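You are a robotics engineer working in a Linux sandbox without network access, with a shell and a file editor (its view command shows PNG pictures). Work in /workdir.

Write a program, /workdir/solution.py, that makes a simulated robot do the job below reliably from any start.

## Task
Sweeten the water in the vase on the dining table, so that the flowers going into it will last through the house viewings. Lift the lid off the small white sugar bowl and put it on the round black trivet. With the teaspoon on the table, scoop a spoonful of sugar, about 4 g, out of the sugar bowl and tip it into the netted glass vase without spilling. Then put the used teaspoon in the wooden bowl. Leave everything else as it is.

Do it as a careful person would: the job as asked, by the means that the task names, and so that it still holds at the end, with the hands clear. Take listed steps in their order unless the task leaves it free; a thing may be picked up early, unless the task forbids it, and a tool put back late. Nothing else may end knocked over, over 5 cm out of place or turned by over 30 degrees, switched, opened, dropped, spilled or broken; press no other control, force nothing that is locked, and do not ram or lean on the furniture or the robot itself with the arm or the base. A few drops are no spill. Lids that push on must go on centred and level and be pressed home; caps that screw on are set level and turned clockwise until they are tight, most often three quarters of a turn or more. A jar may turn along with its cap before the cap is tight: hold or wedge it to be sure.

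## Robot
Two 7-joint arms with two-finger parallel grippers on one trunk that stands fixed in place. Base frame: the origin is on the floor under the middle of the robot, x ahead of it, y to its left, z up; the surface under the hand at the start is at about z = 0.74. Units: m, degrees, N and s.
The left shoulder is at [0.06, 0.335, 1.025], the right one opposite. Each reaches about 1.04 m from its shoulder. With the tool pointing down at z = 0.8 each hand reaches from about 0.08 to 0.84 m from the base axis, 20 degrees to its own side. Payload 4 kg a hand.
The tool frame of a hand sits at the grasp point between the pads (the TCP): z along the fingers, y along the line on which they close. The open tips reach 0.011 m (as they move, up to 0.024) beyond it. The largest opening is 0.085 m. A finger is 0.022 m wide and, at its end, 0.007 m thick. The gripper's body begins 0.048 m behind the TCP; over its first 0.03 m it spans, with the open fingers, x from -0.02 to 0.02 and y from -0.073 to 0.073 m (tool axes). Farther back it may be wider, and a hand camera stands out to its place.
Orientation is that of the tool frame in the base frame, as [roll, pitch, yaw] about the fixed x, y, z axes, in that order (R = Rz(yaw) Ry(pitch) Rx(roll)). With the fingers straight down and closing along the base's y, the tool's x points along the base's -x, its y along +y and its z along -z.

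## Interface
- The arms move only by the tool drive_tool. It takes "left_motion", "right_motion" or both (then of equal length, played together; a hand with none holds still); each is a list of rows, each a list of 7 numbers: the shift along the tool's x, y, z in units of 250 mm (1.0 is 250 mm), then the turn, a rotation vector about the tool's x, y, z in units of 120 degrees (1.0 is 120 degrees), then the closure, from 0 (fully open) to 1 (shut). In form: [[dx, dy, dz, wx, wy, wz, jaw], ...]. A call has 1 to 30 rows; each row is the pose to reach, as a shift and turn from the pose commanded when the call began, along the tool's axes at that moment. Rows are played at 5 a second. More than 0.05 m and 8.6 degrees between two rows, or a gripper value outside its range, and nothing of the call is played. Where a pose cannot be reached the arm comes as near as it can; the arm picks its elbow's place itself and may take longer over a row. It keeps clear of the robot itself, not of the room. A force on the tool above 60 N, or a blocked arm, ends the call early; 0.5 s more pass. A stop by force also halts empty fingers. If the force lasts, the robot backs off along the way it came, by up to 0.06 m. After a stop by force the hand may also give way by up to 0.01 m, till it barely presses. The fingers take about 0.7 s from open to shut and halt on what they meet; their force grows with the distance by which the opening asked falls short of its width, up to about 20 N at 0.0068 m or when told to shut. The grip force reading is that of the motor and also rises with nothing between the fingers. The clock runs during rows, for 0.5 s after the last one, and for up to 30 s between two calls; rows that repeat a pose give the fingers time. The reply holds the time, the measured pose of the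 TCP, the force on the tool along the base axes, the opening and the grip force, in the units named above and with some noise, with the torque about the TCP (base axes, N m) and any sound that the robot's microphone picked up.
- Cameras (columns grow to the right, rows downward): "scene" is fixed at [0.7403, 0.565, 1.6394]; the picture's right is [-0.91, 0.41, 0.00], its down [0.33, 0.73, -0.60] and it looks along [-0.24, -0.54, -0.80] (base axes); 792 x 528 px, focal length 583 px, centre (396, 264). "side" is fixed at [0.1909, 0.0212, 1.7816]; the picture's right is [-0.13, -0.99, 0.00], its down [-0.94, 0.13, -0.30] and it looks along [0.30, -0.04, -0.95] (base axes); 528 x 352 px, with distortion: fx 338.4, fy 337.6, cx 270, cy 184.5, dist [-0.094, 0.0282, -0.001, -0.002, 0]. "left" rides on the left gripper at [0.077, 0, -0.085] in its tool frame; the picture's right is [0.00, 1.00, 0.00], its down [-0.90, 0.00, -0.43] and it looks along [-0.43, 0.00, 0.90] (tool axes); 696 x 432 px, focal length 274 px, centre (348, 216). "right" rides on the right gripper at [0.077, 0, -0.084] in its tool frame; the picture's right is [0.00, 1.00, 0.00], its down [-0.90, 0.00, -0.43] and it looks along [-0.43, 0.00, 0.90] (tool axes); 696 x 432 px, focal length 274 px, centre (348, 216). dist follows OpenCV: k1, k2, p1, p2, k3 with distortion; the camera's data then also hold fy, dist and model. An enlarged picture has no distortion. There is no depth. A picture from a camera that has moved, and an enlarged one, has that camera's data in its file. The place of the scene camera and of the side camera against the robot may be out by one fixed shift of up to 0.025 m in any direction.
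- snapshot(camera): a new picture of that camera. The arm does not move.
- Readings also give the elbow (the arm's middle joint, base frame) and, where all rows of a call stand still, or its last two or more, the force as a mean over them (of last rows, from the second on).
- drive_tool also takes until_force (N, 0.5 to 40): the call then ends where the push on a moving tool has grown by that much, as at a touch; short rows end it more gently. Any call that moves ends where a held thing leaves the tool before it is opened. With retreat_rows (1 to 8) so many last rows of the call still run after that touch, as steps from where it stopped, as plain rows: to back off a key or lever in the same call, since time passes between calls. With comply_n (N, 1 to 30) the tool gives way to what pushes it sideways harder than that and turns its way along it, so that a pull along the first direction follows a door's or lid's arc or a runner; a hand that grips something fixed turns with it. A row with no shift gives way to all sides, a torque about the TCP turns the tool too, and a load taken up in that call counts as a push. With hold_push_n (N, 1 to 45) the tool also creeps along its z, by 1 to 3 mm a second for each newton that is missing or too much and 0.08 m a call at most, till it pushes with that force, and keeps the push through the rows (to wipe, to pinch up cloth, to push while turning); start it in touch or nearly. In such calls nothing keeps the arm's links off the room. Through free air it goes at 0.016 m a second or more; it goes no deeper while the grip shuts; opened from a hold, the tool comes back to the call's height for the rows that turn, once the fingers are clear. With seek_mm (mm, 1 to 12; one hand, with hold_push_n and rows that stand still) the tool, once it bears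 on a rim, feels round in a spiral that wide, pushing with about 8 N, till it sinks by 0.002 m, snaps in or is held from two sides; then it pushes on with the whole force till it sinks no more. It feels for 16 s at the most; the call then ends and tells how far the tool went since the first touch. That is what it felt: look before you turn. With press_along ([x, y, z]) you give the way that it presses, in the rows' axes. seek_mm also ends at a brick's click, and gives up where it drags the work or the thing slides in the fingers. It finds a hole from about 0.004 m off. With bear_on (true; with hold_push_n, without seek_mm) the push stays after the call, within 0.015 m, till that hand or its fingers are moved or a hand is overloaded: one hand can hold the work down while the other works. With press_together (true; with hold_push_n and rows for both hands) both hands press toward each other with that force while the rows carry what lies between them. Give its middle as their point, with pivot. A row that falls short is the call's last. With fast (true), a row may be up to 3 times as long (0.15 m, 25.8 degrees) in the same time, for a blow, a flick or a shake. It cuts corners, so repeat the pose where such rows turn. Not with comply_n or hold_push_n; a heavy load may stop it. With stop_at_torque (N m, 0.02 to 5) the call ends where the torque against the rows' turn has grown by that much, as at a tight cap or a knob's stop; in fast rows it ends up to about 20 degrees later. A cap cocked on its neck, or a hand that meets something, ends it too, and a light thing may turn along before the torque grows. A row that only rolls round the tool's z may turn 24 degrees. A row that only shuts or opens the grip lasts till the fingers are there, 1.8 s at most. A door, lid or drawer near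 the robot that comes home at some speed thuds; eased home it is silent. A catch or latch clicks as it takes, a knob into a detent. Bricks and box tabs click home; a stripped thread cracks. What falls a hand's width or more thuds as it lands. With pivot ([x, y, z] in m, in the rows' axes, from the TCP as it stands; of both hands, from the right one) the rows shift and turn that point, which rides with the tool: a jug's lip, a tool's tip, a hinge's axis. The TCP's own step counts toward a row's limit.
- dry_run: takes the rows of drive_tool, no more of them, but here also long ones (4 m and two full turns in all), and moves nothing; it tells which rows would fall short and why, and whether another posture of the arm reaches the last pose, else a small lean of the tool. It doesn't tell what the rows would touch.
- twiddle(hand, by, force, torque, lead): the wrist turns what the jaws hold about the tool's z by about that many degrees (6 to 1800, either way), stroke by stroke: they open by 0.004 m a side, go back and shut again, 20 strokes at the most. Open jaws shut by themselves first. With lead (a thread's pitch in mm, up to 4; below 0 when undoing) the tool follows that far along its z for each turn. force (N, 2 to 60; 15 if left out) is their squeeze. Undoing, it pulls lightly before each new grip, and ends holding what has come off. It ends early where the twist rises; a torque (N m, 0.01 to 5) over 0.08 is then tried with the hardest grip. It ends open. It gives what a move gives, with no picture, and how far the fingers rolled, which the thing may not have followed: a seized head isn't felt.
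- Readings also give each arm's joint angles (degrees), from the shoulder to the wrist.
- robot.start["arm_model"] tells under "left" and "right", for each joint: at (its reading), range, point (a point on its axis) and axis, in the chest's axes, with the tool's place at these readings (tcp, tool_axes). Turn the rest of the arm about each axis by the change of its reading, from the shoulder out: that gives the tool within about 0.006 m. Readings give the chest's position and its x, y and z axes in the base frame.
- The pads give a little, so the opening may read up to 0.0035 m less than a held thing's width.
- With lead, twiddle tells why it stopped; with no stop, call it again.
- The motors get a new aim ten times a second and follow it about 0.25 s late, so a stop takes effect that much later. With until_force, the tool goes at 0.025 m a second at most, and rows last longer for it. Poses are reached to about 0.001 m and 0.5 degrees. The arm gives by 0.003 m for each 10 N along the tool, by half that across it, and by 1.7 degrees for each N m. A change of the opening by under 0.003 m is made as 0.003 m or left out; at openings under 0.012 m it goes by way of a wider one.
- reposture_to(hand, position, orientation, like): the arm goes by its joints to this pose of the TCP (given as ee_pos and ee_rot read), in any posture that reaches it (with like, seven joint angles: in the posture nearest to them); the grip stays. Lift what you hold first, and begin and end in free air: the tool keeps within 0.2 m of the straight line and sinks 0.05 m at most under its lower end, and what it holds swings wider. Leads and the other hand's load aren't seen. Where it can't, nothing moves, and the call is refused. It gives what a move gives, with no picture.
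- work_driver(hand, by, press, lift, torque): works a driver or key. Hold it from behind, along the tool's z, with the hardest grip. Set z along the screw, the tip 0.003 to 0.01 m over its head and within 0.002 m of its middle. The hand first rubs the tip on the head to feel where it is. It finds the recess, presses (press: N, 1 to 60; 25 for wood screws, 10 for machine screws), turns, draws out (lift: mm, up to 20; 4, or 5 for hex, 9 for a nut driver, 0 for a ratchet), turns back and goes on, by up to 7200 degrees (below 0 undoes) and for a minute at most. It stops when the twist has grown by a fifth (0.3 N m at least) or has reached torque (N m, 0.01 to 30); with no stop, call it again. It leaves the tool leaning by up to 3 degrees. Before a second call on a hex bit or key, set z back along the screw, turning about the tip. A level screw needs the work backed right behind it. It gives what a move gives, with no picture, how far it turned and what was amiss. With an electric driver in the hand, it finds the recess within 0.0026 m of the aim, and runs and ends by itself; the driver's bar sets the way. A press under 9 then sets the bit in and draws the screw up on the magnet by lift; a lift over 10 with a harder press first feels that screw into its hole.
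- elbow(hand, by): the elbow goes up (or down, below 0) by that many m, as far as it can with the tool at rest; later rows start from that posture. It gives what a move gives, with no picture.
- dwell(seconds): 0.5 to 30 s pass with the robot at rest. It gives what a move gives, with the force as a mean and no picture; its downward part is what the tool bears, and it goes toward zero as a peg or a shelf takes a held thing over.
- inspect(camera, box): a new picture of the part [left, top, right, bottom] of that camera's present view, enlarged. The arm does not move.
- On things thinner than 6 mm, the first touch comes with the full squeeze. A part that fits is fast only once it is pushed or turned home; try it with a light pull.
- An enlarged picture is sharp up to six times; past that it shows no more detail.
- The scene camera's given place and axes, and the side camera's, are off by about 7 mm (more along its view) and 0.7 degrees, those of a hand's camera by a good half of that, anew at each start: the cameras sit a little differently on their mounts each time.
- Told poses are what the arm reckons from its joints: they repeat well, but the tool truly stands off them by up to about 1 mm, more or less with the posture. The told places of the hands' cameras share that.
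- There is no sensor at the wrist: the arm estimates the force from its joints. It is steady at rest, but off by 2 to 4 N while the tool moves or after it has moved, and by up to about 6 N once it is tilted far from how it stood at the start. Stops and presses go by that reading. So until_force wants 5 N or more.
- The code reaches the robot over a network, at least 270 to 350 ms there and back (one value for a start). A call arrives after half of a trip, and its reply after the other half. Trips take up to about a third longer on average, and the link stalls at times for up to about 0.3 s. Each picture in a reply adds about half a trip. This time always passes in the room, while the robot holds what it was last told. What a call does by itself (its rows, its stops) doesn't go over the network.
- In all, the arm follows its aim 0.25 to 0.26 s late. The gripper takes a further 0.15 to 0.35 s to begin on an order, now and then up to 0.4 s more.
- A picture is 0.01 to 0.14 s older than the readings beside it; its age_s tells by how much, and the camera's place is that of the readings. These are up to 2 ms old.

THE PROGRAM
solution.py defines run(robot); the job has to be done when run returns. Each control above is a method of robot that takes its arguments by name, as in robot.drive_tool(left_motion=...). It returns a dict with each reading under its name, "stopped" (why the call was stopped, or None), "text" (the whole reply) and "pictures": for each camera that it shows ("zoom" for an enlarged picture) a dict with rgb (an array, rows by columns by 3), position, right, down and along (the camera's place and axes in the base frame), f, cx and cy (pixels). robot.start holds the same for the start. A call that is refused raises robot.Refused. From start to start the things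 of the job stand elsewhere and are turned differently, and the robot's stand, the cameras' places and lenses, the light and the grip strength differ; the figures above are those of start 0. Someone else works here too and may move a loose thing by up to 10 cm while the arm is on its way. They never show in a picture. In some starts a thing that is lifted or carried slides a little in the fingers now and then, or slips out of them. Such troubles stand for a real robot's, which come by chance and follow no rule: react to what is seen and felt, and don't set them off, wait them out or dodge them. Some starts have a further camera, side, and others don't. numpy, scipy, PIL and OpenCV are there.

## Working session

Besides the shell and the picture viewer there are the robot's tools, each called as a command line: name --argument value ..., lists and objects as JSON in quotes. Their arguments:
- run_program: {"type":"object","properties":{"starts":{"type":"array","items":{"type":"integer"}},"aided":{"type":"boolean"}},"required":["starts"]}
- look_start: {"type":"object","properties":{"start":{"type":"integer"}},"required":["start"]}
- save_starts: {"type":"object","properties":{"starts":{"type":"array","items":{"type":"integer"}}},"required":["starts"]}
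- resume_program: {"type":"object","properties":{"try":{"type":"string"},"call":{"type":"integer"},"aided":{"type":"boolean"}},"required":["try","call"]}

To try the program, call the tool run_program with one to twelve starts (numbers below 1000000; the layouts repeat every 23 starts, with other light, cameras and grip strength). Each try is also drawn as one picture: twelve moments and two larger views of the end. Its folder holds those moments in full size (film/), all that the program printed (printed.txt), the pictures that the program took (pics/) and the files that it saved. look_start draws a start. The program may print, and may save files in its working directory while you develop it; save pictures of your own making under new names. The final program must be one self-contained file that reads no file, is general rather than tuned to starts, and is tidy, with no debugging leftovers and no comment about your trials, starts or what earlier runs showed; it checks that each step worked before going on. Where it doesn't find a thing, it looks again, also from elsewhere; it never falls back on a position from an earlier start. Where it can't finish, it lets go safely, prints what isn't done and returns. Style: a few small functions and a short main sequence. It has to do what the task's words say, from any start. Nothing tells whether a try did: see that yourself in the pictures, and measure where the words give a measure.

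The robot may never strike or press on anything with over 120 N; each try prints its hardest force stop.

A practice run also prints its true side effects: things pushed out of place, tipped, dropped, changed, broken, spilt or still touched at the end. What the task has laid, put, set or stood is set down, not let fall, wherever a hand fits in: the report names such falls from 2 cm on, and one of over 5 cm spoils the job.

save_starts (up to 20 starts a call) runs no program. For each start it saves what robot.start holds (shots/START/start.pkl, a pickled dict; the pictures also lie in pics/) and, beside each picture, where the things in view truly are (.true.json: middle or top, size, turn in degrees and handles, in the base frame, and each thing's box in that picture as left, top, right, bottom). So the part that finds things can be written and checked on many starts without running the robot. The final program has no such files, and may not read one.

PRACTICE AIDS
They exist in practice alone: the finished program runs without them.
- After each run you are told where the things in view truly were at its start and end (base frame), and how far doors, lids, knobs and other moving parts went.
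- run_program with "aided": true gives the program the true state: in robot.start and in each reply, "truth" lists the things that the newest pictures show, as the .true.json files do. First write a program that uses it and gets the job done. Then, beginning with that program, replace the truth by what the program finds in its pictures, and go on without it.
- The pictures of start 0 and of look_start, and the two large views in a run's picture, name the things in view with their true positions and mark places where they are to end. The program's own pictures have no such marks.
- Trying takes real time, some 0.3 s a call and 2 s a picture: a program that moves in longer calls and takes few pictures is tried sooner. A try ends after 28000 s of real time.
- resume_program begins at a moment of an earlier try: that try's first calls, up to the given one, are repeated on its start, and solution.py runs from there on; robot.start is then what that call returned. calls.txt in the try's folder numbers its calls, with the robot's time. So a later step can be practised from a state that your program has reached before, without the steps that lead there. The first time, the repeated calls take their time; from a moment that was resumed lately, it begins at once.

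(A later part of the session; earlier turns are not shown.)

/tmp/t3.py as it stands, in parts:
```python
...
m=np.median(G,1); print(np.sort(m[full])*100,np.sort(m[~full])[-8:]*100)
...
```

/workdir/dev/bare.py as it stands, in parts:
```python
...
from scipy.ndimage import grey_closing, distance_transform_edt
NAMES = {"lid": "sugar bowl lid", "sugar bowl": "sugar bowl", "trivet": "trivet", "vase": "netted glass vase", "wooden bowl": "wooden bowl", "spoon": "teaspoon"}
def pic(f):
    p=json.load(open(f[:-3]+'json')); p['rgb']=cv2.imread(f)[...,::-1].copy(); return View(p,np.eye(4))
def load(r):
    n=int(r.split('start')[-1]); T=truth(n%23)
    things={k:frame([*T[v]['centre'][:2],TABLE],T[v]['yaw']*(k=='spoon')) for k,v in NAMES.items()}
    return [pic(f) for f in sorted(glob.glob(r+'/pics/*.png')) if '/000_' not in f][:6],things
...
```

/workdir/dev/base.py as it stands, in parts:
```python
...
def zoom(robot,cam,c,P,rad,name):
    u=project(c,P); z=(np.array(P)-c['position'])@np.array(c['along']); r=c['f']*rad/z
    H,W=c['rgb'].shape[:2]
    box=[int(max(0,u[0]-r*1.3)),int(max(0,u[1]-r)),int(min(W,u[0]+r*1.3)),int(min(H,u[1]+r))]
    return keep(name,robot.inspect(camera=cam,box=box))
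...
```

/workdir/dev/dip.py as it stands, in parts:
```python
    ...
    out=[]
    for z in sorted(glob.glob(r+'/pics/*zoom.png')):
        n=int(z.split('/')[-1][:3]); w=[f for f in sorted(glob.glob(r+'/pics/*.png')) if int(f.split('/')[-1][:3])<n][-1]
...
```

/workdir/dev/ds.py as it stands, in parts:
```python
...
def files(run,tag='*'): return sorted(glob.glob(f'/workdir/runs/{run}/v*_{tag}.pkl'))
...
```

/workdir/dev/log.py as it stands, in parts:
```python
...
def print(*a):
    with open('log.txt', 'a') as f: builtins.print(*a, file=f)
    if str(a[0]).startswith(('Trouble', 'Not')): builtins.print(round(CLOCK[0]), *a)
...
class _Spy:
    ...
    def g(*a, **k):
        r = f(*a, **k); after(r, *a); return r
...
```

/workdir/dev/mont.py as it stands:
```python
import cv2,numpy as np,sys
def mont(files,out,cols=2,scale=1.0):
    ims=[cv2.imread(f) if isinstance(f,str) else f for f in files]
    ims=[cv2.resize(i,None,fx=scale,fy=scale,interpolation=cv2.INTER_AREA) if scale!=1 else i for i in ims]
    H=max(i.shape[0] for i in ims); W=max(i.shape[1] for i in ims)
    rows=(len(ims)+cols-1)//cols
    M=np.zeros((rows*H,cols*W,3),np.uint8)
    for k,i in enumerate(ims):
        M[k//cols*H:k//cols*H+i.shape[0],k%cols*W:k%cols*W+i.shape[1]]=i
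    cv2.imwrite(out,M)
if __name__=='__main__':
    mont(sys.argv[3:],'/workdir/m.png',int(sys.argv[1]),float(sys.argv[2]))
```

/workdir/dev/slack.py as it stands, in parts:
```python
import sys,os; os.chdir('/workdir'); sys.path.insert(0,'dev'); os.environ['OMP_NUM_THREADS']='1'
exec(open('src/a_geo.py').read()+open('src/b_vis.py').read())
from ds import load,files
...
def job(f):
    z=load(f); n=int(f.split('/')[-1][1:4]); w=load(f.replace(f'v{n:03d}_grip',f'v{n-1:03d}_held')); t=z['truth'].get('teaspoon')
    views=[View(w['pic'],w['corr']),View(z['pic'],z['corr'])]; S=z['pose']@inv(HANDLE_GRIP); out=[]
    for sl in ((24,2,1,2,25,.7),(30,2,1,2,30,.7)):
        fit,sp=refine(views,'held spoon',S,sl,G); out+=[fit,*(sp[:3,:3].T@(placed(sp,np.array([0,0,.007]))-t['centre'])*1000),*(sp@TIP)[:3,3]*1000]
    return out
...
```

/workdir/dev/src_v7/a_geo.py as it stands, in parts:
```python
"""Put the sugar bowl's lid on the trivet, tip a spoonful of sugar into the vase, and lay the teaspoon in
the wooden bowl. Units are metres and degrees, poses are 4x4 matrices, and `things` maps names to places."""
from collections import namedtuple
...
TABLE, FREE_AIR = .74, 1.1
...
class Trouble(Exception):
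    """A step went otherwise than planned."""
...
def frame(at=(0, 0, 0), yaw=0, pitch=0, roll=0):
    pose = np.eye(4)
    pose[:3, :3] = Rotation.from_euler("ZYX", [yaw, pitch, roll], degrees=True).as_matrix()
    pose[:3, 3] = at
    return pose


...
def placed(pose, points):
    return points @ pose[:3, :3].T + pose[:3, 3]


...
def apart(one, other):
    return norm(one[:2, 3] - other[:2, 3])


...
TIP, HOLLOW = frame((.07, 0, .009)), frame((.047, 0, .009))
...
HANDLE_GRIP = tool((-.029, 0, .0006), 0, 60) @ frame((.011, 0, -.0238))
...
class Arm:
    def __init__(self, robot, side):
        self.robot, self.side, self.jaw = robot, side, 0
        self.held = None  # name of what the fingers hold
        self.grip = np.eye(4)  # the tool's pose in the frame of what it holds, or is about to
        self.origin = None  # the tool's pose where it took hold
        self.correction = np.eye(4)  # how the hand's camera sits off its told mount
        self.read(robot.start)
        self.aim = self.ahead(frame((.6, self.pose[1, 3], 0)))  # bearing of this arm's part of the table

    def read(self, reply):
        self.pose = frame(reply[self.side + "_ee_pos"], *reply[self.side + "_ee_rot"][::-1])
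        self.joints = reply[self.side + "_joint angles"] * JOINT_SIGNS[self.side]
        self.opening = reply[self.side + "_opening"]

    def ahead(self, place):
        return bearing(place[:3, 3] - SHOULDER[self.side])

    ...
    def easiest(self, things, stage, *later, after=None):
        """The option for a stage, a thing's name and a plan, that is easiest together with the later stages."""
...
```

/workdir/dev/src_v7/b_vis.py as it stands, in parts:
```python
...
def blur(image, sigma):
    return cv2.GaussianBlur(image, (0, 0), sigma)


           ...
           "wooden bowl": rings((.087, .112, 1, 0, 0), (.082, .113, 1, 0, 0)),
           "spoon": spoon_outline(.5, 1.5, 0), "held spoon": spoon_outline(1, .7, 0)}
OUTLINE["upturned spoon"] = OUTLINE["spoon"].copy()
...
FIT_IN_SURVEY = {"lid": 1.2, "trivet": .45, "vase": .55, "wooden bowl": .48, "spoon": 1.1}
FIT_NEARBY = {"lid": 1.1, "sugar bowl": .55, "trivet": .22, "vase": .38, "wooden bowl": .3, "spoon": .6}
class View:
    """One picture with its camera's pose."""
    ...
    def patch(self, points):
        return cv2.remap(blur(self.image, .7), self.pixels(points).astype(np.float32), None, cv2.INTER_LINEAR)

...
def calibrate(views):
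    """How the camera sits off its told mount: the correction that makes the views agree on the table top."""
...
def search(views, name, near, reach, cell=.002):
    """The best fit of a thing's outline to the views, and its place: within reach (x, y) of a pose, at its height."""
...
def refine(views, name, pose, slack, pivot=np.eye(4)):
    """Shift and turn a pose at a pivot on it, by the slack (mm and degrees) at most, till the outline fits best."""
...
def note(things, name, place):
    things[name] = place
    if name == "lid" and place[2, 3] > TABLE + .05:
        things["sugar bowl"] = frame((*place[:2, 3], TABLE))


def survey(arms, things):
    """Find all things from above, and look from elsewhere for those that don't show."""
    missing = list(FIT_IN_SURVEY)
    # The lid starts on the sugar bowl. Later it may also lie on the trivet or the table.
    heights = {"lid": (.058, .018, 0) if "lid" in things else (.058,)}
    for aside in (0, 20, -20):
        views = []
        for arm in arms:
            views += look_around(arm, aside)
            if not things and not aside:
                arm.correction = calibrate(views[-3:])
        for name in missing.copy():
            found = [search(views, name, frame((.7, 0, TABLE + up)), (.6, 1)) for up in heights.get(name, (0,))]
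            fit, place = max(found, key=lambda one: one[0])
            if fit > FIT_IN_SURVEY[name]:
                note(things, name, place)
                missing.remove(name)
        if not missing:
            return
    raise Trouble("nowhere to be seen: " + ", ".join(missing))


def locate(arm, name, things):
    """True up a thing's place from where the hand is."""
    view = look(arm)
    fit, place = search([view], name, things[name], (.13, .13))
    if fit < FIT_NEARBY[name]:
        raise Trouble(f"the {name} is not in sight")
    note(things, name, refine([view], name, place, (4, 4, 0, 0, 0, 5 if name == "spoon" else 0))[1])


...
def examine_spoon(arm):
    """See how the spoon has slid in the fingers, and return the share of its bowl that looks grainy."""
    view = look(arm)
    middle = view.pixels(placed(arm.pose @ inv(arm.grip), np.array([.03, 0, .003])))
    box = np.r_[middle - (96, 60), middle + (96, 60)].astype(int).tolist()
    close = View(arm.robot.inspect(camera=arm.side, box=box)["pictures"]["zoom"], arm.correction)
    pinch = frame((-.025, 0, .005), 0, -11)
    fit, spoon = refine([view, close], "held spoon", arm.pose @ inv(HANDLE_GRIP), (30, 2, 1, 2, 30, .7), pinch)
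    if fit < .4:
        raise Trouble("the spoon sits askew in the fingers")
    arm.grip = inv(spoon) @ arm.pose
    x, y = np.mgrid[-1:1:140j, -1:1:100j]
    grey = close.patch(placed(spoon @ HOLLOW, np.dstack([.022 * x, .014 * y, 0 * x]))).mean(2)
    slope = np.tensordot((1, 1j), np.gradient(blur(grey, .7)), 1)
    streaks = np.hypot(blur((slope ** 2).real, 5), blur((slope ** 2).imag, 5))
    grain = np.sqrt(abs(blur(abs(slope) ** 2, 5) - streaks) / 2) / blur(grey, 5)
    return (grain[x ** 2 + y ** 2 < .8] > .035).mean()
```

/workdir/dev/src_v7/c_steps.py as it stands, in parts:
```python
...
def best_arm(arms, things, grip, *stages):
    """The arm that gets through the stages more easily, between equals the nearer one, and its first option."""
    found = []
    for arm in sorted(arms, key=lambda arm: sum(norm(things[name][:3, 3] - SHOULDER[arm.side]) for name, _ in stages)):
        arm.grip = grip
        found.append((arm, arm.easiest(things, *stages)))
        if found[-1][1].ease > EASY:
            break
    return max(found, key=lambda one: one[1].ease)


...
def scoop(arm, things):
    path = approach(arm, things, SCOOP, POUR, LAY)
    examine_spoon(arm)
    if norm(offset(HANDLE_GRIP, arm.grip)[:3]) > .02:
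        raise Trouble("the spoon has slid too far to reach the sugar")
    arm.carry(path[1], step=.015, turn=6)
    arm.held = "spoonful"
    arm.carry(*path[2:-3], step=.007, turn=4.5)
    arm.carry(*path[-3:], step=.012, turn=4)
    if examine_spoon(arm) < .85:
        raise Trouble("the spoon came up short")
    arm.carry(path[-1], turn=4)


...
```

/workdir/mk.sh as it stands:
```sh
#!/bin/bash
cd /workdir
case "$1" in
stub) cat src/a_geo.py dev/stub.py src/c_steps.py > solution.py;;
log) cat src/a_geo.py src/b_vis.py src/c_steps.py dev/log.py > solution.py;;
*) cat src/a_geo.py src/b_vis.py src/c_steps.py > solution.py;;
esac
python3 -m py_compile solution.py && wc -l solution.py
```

save_starts --starts '[200,201,202,203,204,205,206,207,208,209,210,211,212,213,214,215,216,217,218,219]'

```text
shots/200: start.pkl, pics/000_scene.true.json, pics/000_right.true.json, pics/000_left.true.json, pics/000_side.true.json
shots/201: start.pkl, pics/000_scene.true.json, pics/000_right.true.json, pics/000_left.true.json, pics/000_side.true.json
shots/202: start.pkl, pics/000_scene.true.json, pics/000_right.true.json, pics/000_left.true.json, pics/000_side.true.json
shots/203: start.pkl, pics/000_scene.true.json, pics/000_right.true.json, pics/000_left.true.json, pics/000_side.true.json
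shots/204: start.pkl, pics/000_scene.true.json, pics/000_right.true.json, pics/000_left.true.json, pics/000_side.true.json
shots/205: start.pkl, pics/000_scene.true.json, pics/000_right.true.json, pics/000_left.true.json, pics/000_side.true.json
shots/206: start.pkl, pics/000_scene.true.json, pics/000_right.true.json, pics/000_left.true.json, pics/000_side.true.json
shots/207: start.pkl, pics/000_scene.true.json, pics/000_right.true.json, pics/000_left.true.json, pics/000_side.true.json
shots/208: start.pkl, pics/000_scene.true.json, pics/000_right.true.json, pics/000_left.true.json, pics/000_side.true.json
shots/209: start.pkl, pics/000_scene.true.json, pics/000_right.true.json, pics/000_left.true.json, pics/000_side.true.json
shots/210: start.pkl, pics/000_scene.true.json, pics/000_right.true.json, pics/000_left.true.json, pics/000_side.true.json
shots/211: start.pkl, pics/000_scene.true.json, pics/000_right.true.json, pics/000_left.true.json, pics/000_side.true.json
shots/212: start.pkl, pics/000_scene.true.json, pics/000_right.true.json, pics/000_left.true.json, pics/000_side.true.json
shots/213: start.pkl, pics/000_scene.true.json, pics/000_right.true.json, pics/000_left.true.json, pics/000_side.true.json
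shots/214: start.pkl, pics/000_scene.true.json, pics/000_right.true.json, pics/000_left.true.json, pics/000_side.true.json
shots/215: start.pkl, pics/000_scene.true.json, pics/000_right.true.json, pics/000_left.true.json, pics/000_side.true.json
shots/216: start.pkl, pics/000_scene.true.json, pics/000_right.true.json, pics/000_left.true.json, pics/000_side.true.json
shots/217: start.pkl, pics/000_scene.true.json, pics/000_right.true.json, pics/000_left.true.json, pics/000_side.true.json
shots/218: start.pkl, pics/000_scene.true.json, pics/000_right.true.json, pics/000_left.true.json, pics/000_side.true.json
shots/219: start.pkl, pics/000_scene.true.json, pics/000_right.true.json, pics/000_left.true.json, pics/000_side.true.json
```

```bash
cd /workdir && ./mk.sh; ls runs/056_start176/pics; cat runs/056_start176/pics/00[4-9]*zoom.json; python3 dev/mont.py 4 .55 $(ls runs/056_start176/pics/*.png | grep -v 000_); cat > dev/camstats.py <<'E'
import glob,cv2,numpy as np,sys
S={}
for f in glob.glob('/workdir/shots/*/pics/000_*.png')+glob.glob('/workdir/runs/*/pics/000_*.png'):
    n=int(f.split('/')[-3].split('start')[-1]); cam=f.split('_')[-1][:-4]
    if (n,cam) in S or 'runs' in f and int(f.split('/')[-3][:3])<44: continue
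    i=cv2.imread(f).astype(np.float32); g=i.mean(2); m=i.mean((0,1))
    hp=g-cv2.GaussianBlur(g,(0,0),1); mid=cv2.GaussianBlur(g,(0,0),1.5)-cv2.GaussianBlur(g,(0,0),4)
    S[n,cam]=(g.mean(),m[2]/m[1],m[0]/m[1],np.percentile(abs(hp),25),np.percentile(abs(hp),99)/np.percentile(abs(mid),99),f)
for grp in (('left','right'),('scene','side')):
    K=[k for k in S if k[1] in grp]; print(grp,len(K))
    for j,name in enumerate(('mean','r/g','b/g','noise','sharp')):
        o=sorted(K,key=lambda k:S[k][j]); t=lambda k:f'{k[0]}{k[1][:2]}:{S[k][j]:.3g}'
        print(' ',name,*map(t,o[:4]),'..',f'{S[o[len(o)//2]][j]:.3g}','..',*map(t,o[-4:]))
E
python3 dev/camstats.py
```

```text
785 solution.py
000_left.json
000_left.png
000_right.json
000_right.png
000_scene.json
000_scene.png
000_side.json
000_side.png
004_left.json
004_left.png
005_zoom.json
005_zoom.png
006_zoom.json
006_zoom.png
007_zoom.json
007_zoom.png
{"position": [0.6416, -0.0074, 0.9813], "right": [-0.5008, -0.8656, 0.0014], "down": [-0.863, 0.4992, -0.078], "along": [0.0669, -0.0402, -0.9969], "f": 273.9, "cx": 348.0, "cy": 216.0, "age_s": 0.117}{"position": [0.6416, -0.0074, 0.9812], "right": [-0.5008, -0.8656, 0.0014], "down": [-0.863, 0.4992, -0.0779], "along": [0.0668, -0.0402, -0.9969], "f": 547.8, "cx": 348.0, "cy": 216.0, "age_s": 0.124}{"position": [0.6417, -0.0074, 0.9812], "right": [-0.5008, -0.8656, 0.0014], "down": [-0.863, 0.4992, -0.0779], "along": [0.0668, -0.0402, -0.9969], "f": 1075.8, "cx": 348.0, "cy": 219.9, "age_s": 0.12}('left', 'right') 298
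  mean 158le:93.4 116ri:93.5 51ri:94.3 202ri:94.7 .. 121 .. 149le:153 168ri:154 27le:155 176le:213
  r/g 176le:1.02 149ri:1.03 35le:1.1 42le:1.18 .. 1.29 .. 202ri:1.42 219ri:1.44 162le:1.45 167ri:1.48
  b/g 167ri:0.666 13ri:0.695 131ri:0.699 147ri:0.703 .. 0.77 .. 149ri:0.862 176le:0.866 35le:0.869 42le:0.871
  noise 176le:0.238 2le:0.284 133ri:0.33 205le:0.334 .. 0.55 .. 204ri:0.887 138le:0.926 57ri:0.928 35ri:0.95
  sharp 144le:0.365 169le:0.385 46le:0.402 56le:0.407 .. 0.755 .. 117ri:1.45 57ri:1.46 47ri:1.48 103ri:1.5
('scene', 'side') 298
  mean 149sc:75 135si:96.6 143si:101 55sc:107 .. 128 .. 168sc:157 101si:157 209si:158 12si:159
  r/g 116sc:1.15 164sc:1.16 102si:1.17 167si:1.17 .. 1.28 .. 202si:1.4 43si:1.4 158si:1.46 46si:1.52
  b/g 13si:0.685 46si:0.687 217si:0.707 181si:0.709 .. 0.778 .. 175si:0.854 102si:0.859 116sc:0.865 51si:0.872
  noise 23si:0.37 149sc:0.402 168si:0.414 122sc:0.418 .. 0.677 .. 20sc:1.06 172sc:1.07 181sc:1.1 43sc:1.19
  sharp 203si:0.61 178si:0.612 180si:0.615 35sc:0.63 .. 0.901 .. 108sc:1.67 206sc:1.73 167sc:1.75 115sc:1.8
```

View /workdir/m.png

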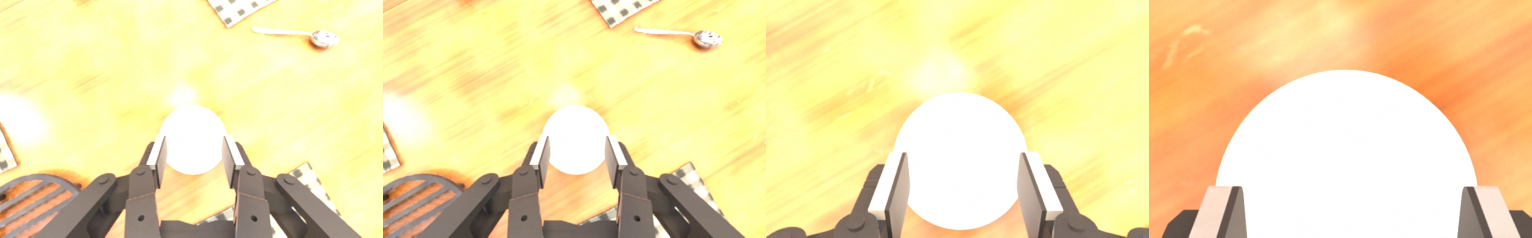

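```bash
cd /workdir; cat > dev/subsets.py <<'E'
import sys,os; os.environ['OMP_NUM_THREADS']='1'; main=__name__; __name__='x'
exec(open('/workdir/dev/bare.py').read()); __name__=main; cv2.setNumThreads(1)
import multiprocessing as mp
def job(r):
    views,things=load(r); out=[]
    for k in (0,3): calibrate(views[k:k+3])
    for name in FIT_IN_SURVEY:
        for tag,vs in (('all',views),('L',views[:3]),('R',views[3:])):
            fit,P=search(vs,name,frame((.7,0,TABLE+.058*(name=='lid'))),(.6,1)); out.append((name,tag,float(fit),apart(P,things[name]),r[5:]))
    return out
if __name__=='__main__':
    with mp.Pool(2) as p: R=sum(p.map(job,sorted(glob.glob('runs/05[1245]_*'))),[])
    for name in FIT_IN_SURVEY:
        print(name,'thr',FIT_IN_SURVEY[name])
        for tags in (('all',),('L','R')):
            t=sorted(a[2] for a in R if a[0]==name and a[1] in tags and a[3]<.02); f=sorted(a[2] for a in R if a[0]==name and a[1] in tags and a[3]>=.02)
            print('  ',tags,'true',len(t),np.round(t[:3],2),round(np.median(t),2),'passing',sum(x>FIT_IN_SURVEY[name] for x in t),'false',len(f),np.round(f[-3:],2))
E
timeout 575 python3 dev/subsets.py
```

```text
(no output)
```

```bash
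cd /workdir && cat > dev/degrade.py <<'E'
"""near looks and grain measure under made-up camera faults"""
import sys,os; os.chdir('/workdir'); sys.path.insert(0,'dev'); os.environ['OMP_NUM_THREADS']='1'
exec(open('src/a_geo.py').read()+open('src/b_vis.py').read()); cv2.setNumThreads(1)
from ds import load,files
import multiprocessing as mp, types
NAMES = {"lid": "sugar bowl lid", "sugar bowl": "sugar bowl", "trivet": "trivet", "vase": "netted glass vase", "wooden bowl": "wooden bowl", "spoon": "teaspoon"}
F={'none':lambda i:i,'dark':lambda i:i*.55,'bright':lambda i:i*1.4,'blown':lambda i:i*1.9,'warm':lambda i:i*(1.1,.95,.72),'cold':lambda i:i*(.8,1,1.15),'blur':lambda i:blur(i,1.6),'noise':lambda i:i+np.random.default_rng(0).normal(0,7,i.shape)}
def bad(p,k): return {**p,'rgb':np.clip(F[k](p['rgb'].astype(float)),0,255).astype(np.uint8)}
def job(a):
    r,k=a; out=[]
    for name in NAMES:
        d=load(files(r,name.replace(' ',''))[0]); t=d['truth'][NAMES[name]]; P=frame((*t['centre'][:2],TABLE+.058*(name=='lid')))
        v=View(bad(d['pic'],k),d['corr']); fit,Q=search([v],name,P,(.13,.13)); Q=refine([v],name,Q,(4,4,0,0,0,5*(name=='spoon')))[1]; out+=[fit/FIT_NEARBY[name],apart(P,Q)*1000]
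    for f in files(r,'grip')[-3:-1]:
        z=load(f); n=int(f.split('/')[-1][1:4]); w=load(f.replace(f'v{n:03d}_grip',f'v{n-1:03d}_held'))
        rob=types.SimpleNamespace(snapshot=lambda camera:{'pictures':{camera:bad(w['pic'],k)}},inspect=lambda camera,box:{'pictures':{'zoom':bad(z['pic'],k)}})
        try: out.append(examine_spoon(types.SimpleNamespace(robot=rob,side='left',correction=z['corr'],pose=z['pose'],grip=z['grip'])))
        except Trouble: out.append(-1)
    return out
if __name__=='__main__':
    runs=[r.split('/')[-1] for r in sorted(__import__('glob').glob('runs/044_*'))]; print('fit/threshold min (max err mm):',*NAMES,'| full min, empty max')
    with mp.Pool(2) as p:
        for k in sys.argv[1:] or F:
            R=np.array(p.map(job,[(r,k) for r in runs])); print(f'{k:7}',*[f'{R[:,2*j].min():.2f}({R[:,2*j+1].max():.0f})' for j in range(6)],f'| {R[:,12].min():.2f} {R[:,13].max():.2f}',flush=True)
E
timeout 575 python3 dev/degrade.py
```

```text
fit/threshold min (max err mm): lid sugar bowl trivet vase wooden bowl spoon | full min, empty max
none    1.66(3) 1.37(5) 1.53(9) 1.42(6) 1.26(8) 0.77(116) | 0.96 0.35
dark    1.47(2) 1.27(4) 1.20(2) 1.18(6) 0.95(7) 0.47(66) | 0.96 0.36
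bright  1.55(3) 1.42(4) 1.65(9) 1.06(6) 1.29(8) 0.91(113) | 0.32 0.30
blown   1.28(3) 1.33(4) 1.71(8) 0.53(184) 1.09(7) 0.97(142) | -1.00 0.22
warm    1.57(3) 0.84(10) 1.48(9) 1.33(6) 1.27(7) 0.83(141) | 0.91 0.35
cold    1.62(3) 1.42(4) 1.53(2) 1.42(6) 1.23(8) 0.70(66) | 0.88 0.34
blur    1.66(2) 1.30(4) 1.52(9) 1.38(6) 1.29(8) 0.68(115) | 0.67 0.23
noise   1.66(3) 1.37(5) 1.53(2) 1.41(6) 1.26(8) 0.79(117) | 0.95 0.35
```

```bash
cd /workdir && cat > dev/grain.py <<'E'
import sys,os; os.environ['OMP_NUM_THREADS']='1'; main=__name__; __name__='x'
exec(open('/workdir/dev/bare.py').read()); __name__=main; cv2.setNumThreads(1)
import multiprocessing as mp
M=np.eye(4); M[:3]=np.array([(0,1,0),(-.9034,0,-.4289),(-.4289,0,.9034),(.077,0,-.085)]).T
def job(r):
    Z=sorted(glob.glob(r+'/pics/*zoom.png')); out=[]
    if not Z: return []
    for k,z in enumerate(Z[-4:-1]):
        n=int(z.split('/')[-1][:3]); w=[f for f in sorted(glob.glob(r+'/pics/*.png')) if int(f.split('/')[-1][:3])<n][-1]
        view,close=pic(w),pic(z); fit,spoon=refine([view,close],'held spoon',view.told@inv(M)@inv(HANDLE_GRIP),(30,6,2,3,30,2),frame((-.025,0,.005),0,-11))
        x,y=np.mgrid[-1:1:140j,-1:1:100j]; m=x**2+y**2<.8
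        g0=close.patch(placed(spoon@HOLLOW,np.dstack([.022*x,.014*y,0*x]))); row=[]
        for gain in (1,1.25,1.5):
            grey=np.minimum(g0*gain,1).mean(2); slope=np.tensordot((1,1j),np.gradient(blur(grey,.7)),1)
            streaks=np.hypot(blur((slope**2).real,5),blur((slope**2).imag,5)); grain=np.sqrt(abs(blur(abs(slope)**2,5)-streaks)/2)/blur(grey,5)
            row+=[(grain[m]>.035).mean(),((grain>.035)|(blur(grey,5)>.85))[m].mean()]
        out.append((k,*row,g0[m].mean(),int(r.split('start')[-1])))
    return out
if __name__=='__main__':
    with mp.Pool(2) as p: R=np.array(sum(p.map(job,sorted(glob.glob('runs/046_*')+glob.glob('runs/05[1245]_*'))),[]))
    np.set_printoptions(precision=2,suppress=True,linewidth=150); print('columns: gain 1 (old,new) 1.25 (old,new) 1.5 (old,new) brightness')
    for k,name in enumerate(('scooped','at vase','emptied')):
        A=R[R[:,0]==k]; print(name,len(A))
        for q in ((0,5,50) if k<2 else (100,95,50)): print('  ',q,np.percentile(A[:,1:8],q,axis=0))
E
timeout 500 python3 dev/grain.py; sed -i "s/runs\/05\[1245\]_\*/runs\/05[245]_*/" dev/subsets.py; nohup python3 dev/subsets.py > /tmp/subsets.txt 2>&1 &
```

```text
columns: gain 1 (old,new) 1.25 (old,new) 1.5 (old,new) brightness
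scooped 58
   0 [0.97 1.   0.55 1.   0.25 1.   0.45]
   5 [1.   1.   0.95 1.   0.42 1.   0.54]
   50 [1.   1.   1.   1.   0.95 1.   0.62]
at vase 58
   0 [1.   1.   0.62 1.   0.21 1.   0.5 ]
   5 [1.   1.   0.78 1.   0.38 1.   0.54]
   50 [1.   1.   1.   1.   0.88 1.   0.65]
emptied 58
   100 [0.36 0.37 0.33 0.72 0.29 0.94 0.7 ]
   95 [0.35 0.35 0.31 0.56 0.27 0.88 0.65]
   50 [0.26 0.27 0.24 0.28 0.19 0.4  0.53]
```

```bash
cd /workdir && python3 - <<'E'
def sub(f,*pairs):
    s=open(f).read()
    for old,new in pairs:
        assert s.count(old)==1,old
        s=s.replace(old,new)
    open(f,'w').write(s)
sub('src/a_geo.py',
('''        self.read(robot.start)
''','''        # How often that camera has not shown what it should. An overexposed one is distrusted from the outset.
        self.doubts = 3 if robot.start["pictures"][side]["rgb"].mean() > 180 else 0
        self.read(robot.start)
'''),
('''    def ahead(self, place):
''','''    def unseen(self, what):
        self.doubts += 1
        return Trouble(what)

    def ahead(self, place):
'''))
sub('src/b_vis.py',
('''        for name in missing.copy():
            found = [search(views, name, frame((.7, 0, TABLE + up)), (.6, 1)) for up in heights.get(name, (0,))]
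            fit, place = max(found, key=lambda one: one[0])
            if fit > FIT_IN_SURVEY[name]:
                note(things, name, place)
                missing.remove(name)
''','''        # What both cameras together don't show, the better one may show by itself.
        for some in views, views[:3], views[3:]:
            for name in missing.copy():
                found = [search(some, name, frame((.7, 0, TABLE + up)), (.6, 1)) for up in heights.get(name, (0,))]
                fit, place = max(found, key=lambda one: one[0])
                if fit > FIT_IN_SURVEY[name]:
                    note(things, name, place)
                    missing.remove(name)
'''),
('raise Trouble(f"the {name} is not in sight")','raise arm.unseen(f"the {name} is not in sight")'),
('raise Trouble("the spoon sits askew in the fingers")','raise arm.unseen("the spoon sits askew in the fingers")'),
('return the share of its bowl that looks grainy.','return the share of its bowl that looks grainy or white.'),
('''    grain = np.sqrt(abs(blur(abs(slope) ** 2, 5) - streaks) / 2) / blur(grey, 5)
    return (grain[x ** 2 + y ** 2 < .8] > .035).mean()
''','''    grain, light = np.sqrt(abs(blur(abs(slope) ** 2, 5) - streaks) / 2), blur(grey, 5)
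    return ((grain > .035 * light) | (light > .88))[x ** 2 + y ** 2 < .8].mean()
'''))
sub('src/c_steps.py',
('''        found.append((arm, arm.easiest(things, *stages)))
''','''        option = arm.easiest(things, *stages)
        found.append((arm, option._replace(ease=option.ease - .1 * arm.doubts ** 2)))
'''),
('raise Trouble("the spoon came up short")','raise arm.unseen("the spoon came up short")'))
E
./mk.sh; awk 'length > 120 {print FILENAME": "FNR": "length}' solution.py; for i in $(seq 55); do [ -s /tmp/subsets.txt ] && grep -q spoon /tmp/subsets.txt && break; sleep 10; done; cat /tmp/subsets.txt
```

```text
794 solution.py
```

```bash
cd /workdir; for i in $(seq 57); do pgrep -f dev/subsets.py >/dev/null || break; sleep 10; done; cat /tmp/subsets.txt; ps aux | grep subsets | head -5 | cut -c1-120
```

```text
lid thr 1.2
   ('all',) true 35 [1.26 1.85 1.94] 2.29 passing 35 false 0 []
   ('L', 'R') true 64 [1.14 1.17 1.29] 1.98 passing 62 false 6 [1.13 1.16 1.21]
trivet thr 0.45
   ('all',) true 35 [0.65 0.74 0.75] 0.8 passing 35 false 0 []
   ('L', 'R') true 52 [0.34 0.36 0.37] 0.75 passing 39 false 18 [0.36 0.36 0.38]
vase thr 0.55
   ('all',) true 35 [0.54 0.76 0.77] 0.97 passing 34 false 0 []
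   ('L', 'R') true 69 [0.36 0.45 0.56] 0.86 passing 67 false 1 [0.32]
wooden bowl thr 0.48
   ('all',) true 35 [0.57 0.72 0.75] 0.82 passing 35 false 0 []
   ('L', 'R') true 61 [0.33 0.33 0.36] 0.68 passing 51 false 9 [0.4  0.52 0.52]
spoon thr 1.1
   ('all',) true 35 [1.34 1.61 1.62] 1.97 passing 35 false 0 []
   ('L', 'R') true 51 [0.99 1.28 1.34] 1.87 passing 50 false 19 [1.06 1.06 1.3 ]
agent    12943  0.0  0.0   4320  2592 ?        S    13:46   0:00 grep subsets
```

```bash
cd /workdir && python3 - <<'E'
s=open('src/b_vis.py').read()
old=s[s.index("        # What both cameras together"):s.index("        if not missing:")]
new='''        # Either camera also counts by itself, for a little less, in case the other one sees badly.
        for name in missing.copy():
            found = [(trust, *search(some, name, frame((.7, 0, TABLE + up)), (.6, 1)))
                     for trust, some in ((1, views), (.8, views[:3]), (.8, views[3:]))
                     for up in heights.get(name, (0,))]
            trust, fit, place = max(found, key=lambda one: one[0] * one[1])
            if trust * fit > FIT_IN_SURVEY[name]:
                note(things, name, place)
                missing.remove(name)
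'''
open('src/b_vis.py','w').write(s.replace(old,new))
E
cat > dev/inject_cam.py <<'E'

# made-up camera faults, chosen by the start's layout; start 176 keeps its own
class _Bad:
    def __init__(self, robot, side, f): self._r, self._s, self._f = robot, side, f; self.Refused = robot.Refused; self.start = self._spoil(robot.start, side)
    def _spoil(self, r, cam):
        for k, p in r.get("pictures", {}).items():
            if cam == self._s and k in (cam, "zoom"): p["rgb"] = np.clip(self._f(p["rgb"].astype(float)), 0, 255).astype(np.uint8)
        return r
    def __getattr__(self, k): return lambda **kw: self._spoil(getattr(self._r, k)(**kw), kw.get("camera"))
_run2 = run
def run(robot):
    s = [t for t in robot.start["truth"] if t["name"] == "teaspoon"][0]["yaw"]
    blown, dark, warm = (lambda i: i * 2.1), (lambda i: i * .5), (lambda i: i * (1.1, .95, .68))
    case = {-132: None, -51: ("right", blown), 122: ("right", blown), -64: ("left", blown), -110: ("right", dark), -40: ("right", warm)}[min((-132, -51, 122, -64, -110, -40), key=lambda y: abs(y - s))]
    _run2(_Bad(robot, *case) if case else robot)
E
./mk.sh log && cat dev/inject_cam.py >> solution.py
```

```text
867 solution.py
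```

run_program --starts '[176,12,4,6,2,18]' --aided true

```text
start 176: the program ran to its end; ended at 252 s after 91 calls; force stops 0; side effects: none; picture: runs/058_start176/film.png
truly, at the start (base frame, m): sugar bowl lid middle [0.63, 0.0, 0.816], turned -90.0 degrees; trivet middle [0.62, 0.27, 0.749], turned -90.0 degrees; teaspoon middle [0.691, -0.229, 0.747], turned -132.0 degrees; sugar bowl middle [0.63, 0.0, 0.772], turned -90.0 degrees; netted glass vase middle [0.987, 0.007, 0.839], turned -5.0 degrees; wooden bowl middle [0.279, 0.048, 0.798], turned -78.0 degrees; checked place mat middle [0.361, 0.084, 0.741], its own corners [[0.213, 0.311, 0.742], [0.214, -0.131, 0.742], [0.506, -0.138, 0.742], [0.505, 0.304, 0.742]], 100% lying open; salt shaker middle [0.45, 0.45, 0.784], turned -90.0 degrees
truly, at the end (base frame, m): sugar bowl lid middle [0.623, 0.277, 0.776], turned -74.0 degrees; trivet middle [0.62, 0.27, 0.749], turned -90.0 degrees; teaspoon middle [0.288, 0.036, 0.789], turned 129.0 degrees; sugar bowl middle [0.63, 0.0, 0.772], turned -90.0 degrees; netted glass vase middle [0.987, 0.007, 0.839], turned -5.0 degrees; wooden bowl middle [0.279, 0.048, 0.798], turned -78.0 degrees

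start 12: the program ran to its end; ended at 316 s after 107 calls; force stops 0; side effects: none; picture: runs/058_start12/film.png
truly, at the start (base frame, m): sugar bowl lid middle [0.63, 0.0, 0.816], turned -90.0 degrees; trivet middle [0.62, 0.27, 0.749], turned -90.0 degrees; teaspoon middle [0.566, -0.329, 0.747], turned -51.0 degrees; sugar bowl middle [0.63, 0.0, 0.772], turned -90.0 degrees; netted glass vase middle [0.897, -0.005, 0.839], turned -48.0 degrees; wooden bowl middle [0.398, -0.082, 0.798], turned -159.0 degrees; checked place mat middle [0.361, 0.084, 0.741], its own corners [[0.213, 0.311, 0.742], [0.214, -0.131, 0.742], [0.506, -0.138, 0.742], [0.505, 0.304, 0.742]], 100% lying open; salt shaker middle [0.45, 0.45, 0.784], turned -90.0 degrees
truly, at the end (base frame, m): sugar bowl lid middle [0.621, 0.27, 0.776], turned -46.0 degrees; trivet middle [0.62, 0.27, 0.749], turned -90.0 degrees; teaspoon middle [0.379, -0.07, 0.796], turned -29.0 degrees; sugar bowl middle [0.63, 0.0, 0.772], turned -90.0 degrees; netted glass vase middle [0.897, -0.005, 0.839], turned -48.0 degrees; wooden bowl middle [0.398, -0.082, 0.798], turned -159.0 degrees

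start 4: the program ran to its end; ended at 1569 s after 519 calls; force stops 0; side effects: spilled 3 ml or g; tea spoon is still touched; something was spilt; picture: runs/058_start4/film.png
truly, at the start (base frame, m): sugar bowl lid middle [0.63, -0.25, 0.816], turned -90.0 degrees; trivet middle [0.62, 0.02, 0.749], turned -90.0 degrees; teaspoon middle [0.658, -0.596, 0.747], turned 122.0 degrees; sugar bowl middle [0.63, -0.25, 0.772], turned -90.0 degrees; netted glass vase middle [1.034, -0.275, 0.839], turned 45.0 degrees; wooden bowl middle [0.336, -0.16, 0.798], turned -113.0 degrees; checked place mat middle [0.361, -0.166, 0.741], its own corners [[0.212, 0.061, 0.742], [0.214, -0.381, 0.742], [0.506, -0.388, 0.742], [0.505, 0.054, 0.742]], 100% lying open
truly, at the end (base frame, m): sugar bowl lid middle [0.621, 0.02, 0.776], turned -74.0 degrees; trivet middle [0.62, 0.02, 0.749], turned -90.0 degrees; teaspoon middle [0.614, -0.315, 0.848], turned 76.0 degrees; sugar bowl middle [0.63, -0.25, 0.772], turned -90.0 degrees; netted glass vase middle [1.034, -0.275, 0.839], turned 45.0 degrees; wooden bowl middle [0.336, -0.16, 0.798], turned -113.0 degrees; checked place mat middle [0.361, -0.166, 0.741], its own corners [[0.212, 0.061, 0.742], [0.214, -0.381, 0.742], [0.506, -0.388, 0.742], [0.505, 0.054, 0.742]], 100% lying open; checked place mat middle [0.976, -0.535, 0.741], its own corners [[0.749, -0.684, 0.742], [1.191, -0.682, 0.742], [1.198, -0.39, 0.742], [0.756, -0.391, 0.743]], 100% lying open
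169 Trouble: nowhere to be seen: vase
396 Trouble: the spoon slipped out
564 Trouble: nowhere to be seen: vase
721 Trouble: nowhere to be seen: vase
880 Trouble: nowhere to be seen: vase
1037 Trouble: nowhere to be seen: vase
1288 Trouble: the vase is not in sight
1538 Trouble: the vase is not in sight
1547 Trouble: the sugar bowl is not in sight
1562 Trouble: the sugar bowl is not in sight
1568 Trouble: the sugar bowl is not in sight
1568 Not done: tip a spoonful of sugar into the vase; lay the spoon in the wooden bowl

start 6: the program ran to its end; ended at 1102 s after 318 calls; force stops 0; side effects: none; picture: runs/058_start6/film.png
truly, at the start (base frame, m): sugar bowl lid middle [0.73, 0.05, 0.816], turned -90.0 degrees; trivet middle [0.72, 0.32, 0.749], turned -90.0 degrees; teaspoon middle [0.472, -0.302, 0.747], turned -64.0 degrees; sugar bowl middle [0.73, 0.05, 0.772], turned -90.0 degrees; netted glass vase middle [0.896, 0.054, 0.839], turned -44.0 degrees; wooden bowl middle [0.441, -0.064, 0.798], turned -47.0 degrees; checked place mat middle [0.461, 0.134, 0.741], its own corners [[0.312, 0.361, 0.742], [0.314, -0.081, 0.742], [0.606, -0.088, 0.742], [0.605, 0.354, 0.742]], 100% lying open
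truly, at the end (base frame, m): sugar bowl lid middle [0.721, 0.321, 0.776], turned -69.0 degrees; trivet middle [0.72, 0.32, 0.749], turned -90.0 degrees; teaspoon middle [0.709, -0.217, 0.747], turned -60.0 degrees; sugar bowl middle [0.73, 0.05, 0.772], turned -90.0 degrees; netted glass vase middle [0.896, 0.054, 0.839], turned -44.0 degrees; wooden bowl middle [0.441, -0.064, 0.798], turned -47.0 degrees
155 Trouble: the fingers missed the spoon
282 Trouble: out of reach: spoon, sugar bowl, vase, wooden bowl
435 Trouble: the vase is not in sight
631 Trouble: the vase is not in sight
706 Trouble: out of reach: spoon, sugar bowl, vase, wooden bowl
778 Trouble: out of reach: spoon, sugar bowl, vase, wooden bowl
851 Trouble: out of reach: spoon, sugar bowl, vase, wooden bowl
924 Trouble: out of reach: spoon, sugar bowl, vase, wooden bowl
997 Trouble: out of reach: spoon, sugar bowl, vase, wooden bowl
1070 Trouble: out of reach: spoon, sugar bowl, vase, wooden bowl
1102 Not done: tip a spoonful of sugar into the vase; lay the spoon in the wooden bowl

start 2: the program ran to its end; ended at 257 s after 93 calls; force stops 0; side effects: none; picture: runs/058_start2/film.png
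truly, at the start (base frame, m): sugar bowl lid middle [0.63, -0.05, 0.816], turned -90.0 degrees; trivet middle [0.62, 0.22, 0.749], turned -90.0 degrees; teaspoon middle [0.373, -0.421, 0.747], turned -110.0 degrees; sugar bowl middle [0.63, -0.05, 0.772], turned -90.0 degrees; netted glass vase middle [0.894, -0.101, 0.839], turned 21.0 degrees; wooden bowl middle [0.331, 0.044, 0.798], turned 141.0 degrees; checked place mat middle [0.361, 0.034, 0.741], its own corners [[0.213, 0.261, 0.742], [0.214, -0.181, 0.742], [0.506, -0.188, 0.742], [0.505, 0.254, 0.742]], 100% lying open; salt shaker middle [0.45, 0.4, 0.784], turned -90.0 degrees
truly, at the end (base frame, m): sugar bowl lid middle [0.62, 0.221, 0.776], turned -57.0 degrees; trivet middle [0.62, 0.22, 0.749], turned -90.0 degrees; teaspoon middle [0.339, 0.03, 0.79], turned 114.0 degrees; sugar bowl middle [0.63, -0.05, 0.772], turned -90.0 degrees; netted glass vase middle [0.894, -0.101, 0.839], turned 21.0 degrees; wooden bowl middle [0.331, 0.044, 0.798], turned 141.0 degrees

start 18: the program ran to its end; ended at 503 s after 169 calls; force stops 0; side effects: none; picture: runs/058_start18/film.png
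truly, at the start (base frame, m): sugar bowl lid middle [0.63, -0.05, 0.816], turned -90.0 degrees; trivet middle [0.62, 0.22, 0.749], turned -90.0 degrees; teaspoon middle [0.61, -0.235, 0.747], turned -40.0 degrees; sugar bowl middle [0.63, -0.05, 0.772], turned -90.0 degrees; netted glass vase middle [0.983, -0.054, 0.839], turned -102.0 degrees; wooden bowl middle [0.292, -0.083, 0.798], turned -5.0 degrees; salt shaker middle [0.45, 0.4, 0.784], turned -90.0 degrees; checked place mat middle [0.361, 0.034, 0.741], its own corners [[0.213, 0.261, 0.742], [0.214, -0.181, 0.742], [0.506, -0.188, 0.742], [0.505, 0.254, 0.742]], 100% lying open
truly, at the end (base frame, m): sugar bowl lid middle [0.618, 0.219, 0.776], turned -57.0 degrees; trivet middle [0.62, 0.22, 0.749], turned -90.0 degrees; teaspoon middle [0.301, -0.065, 0.795], turned -121.0 degrees; sugar bowl middle [0.63, -0.05, 0.772], turned -90.0 degrees; netted glass vase middle [0.983, -0.054, 0.839], turned -102.0 degrees; wooden bowl middle [0.292, -0.083, 0.798], turned -5.0 degrees
190 Trouble: the sugar bowl is not in sight
318 Trouble: the sugar bowl is not in sight
```

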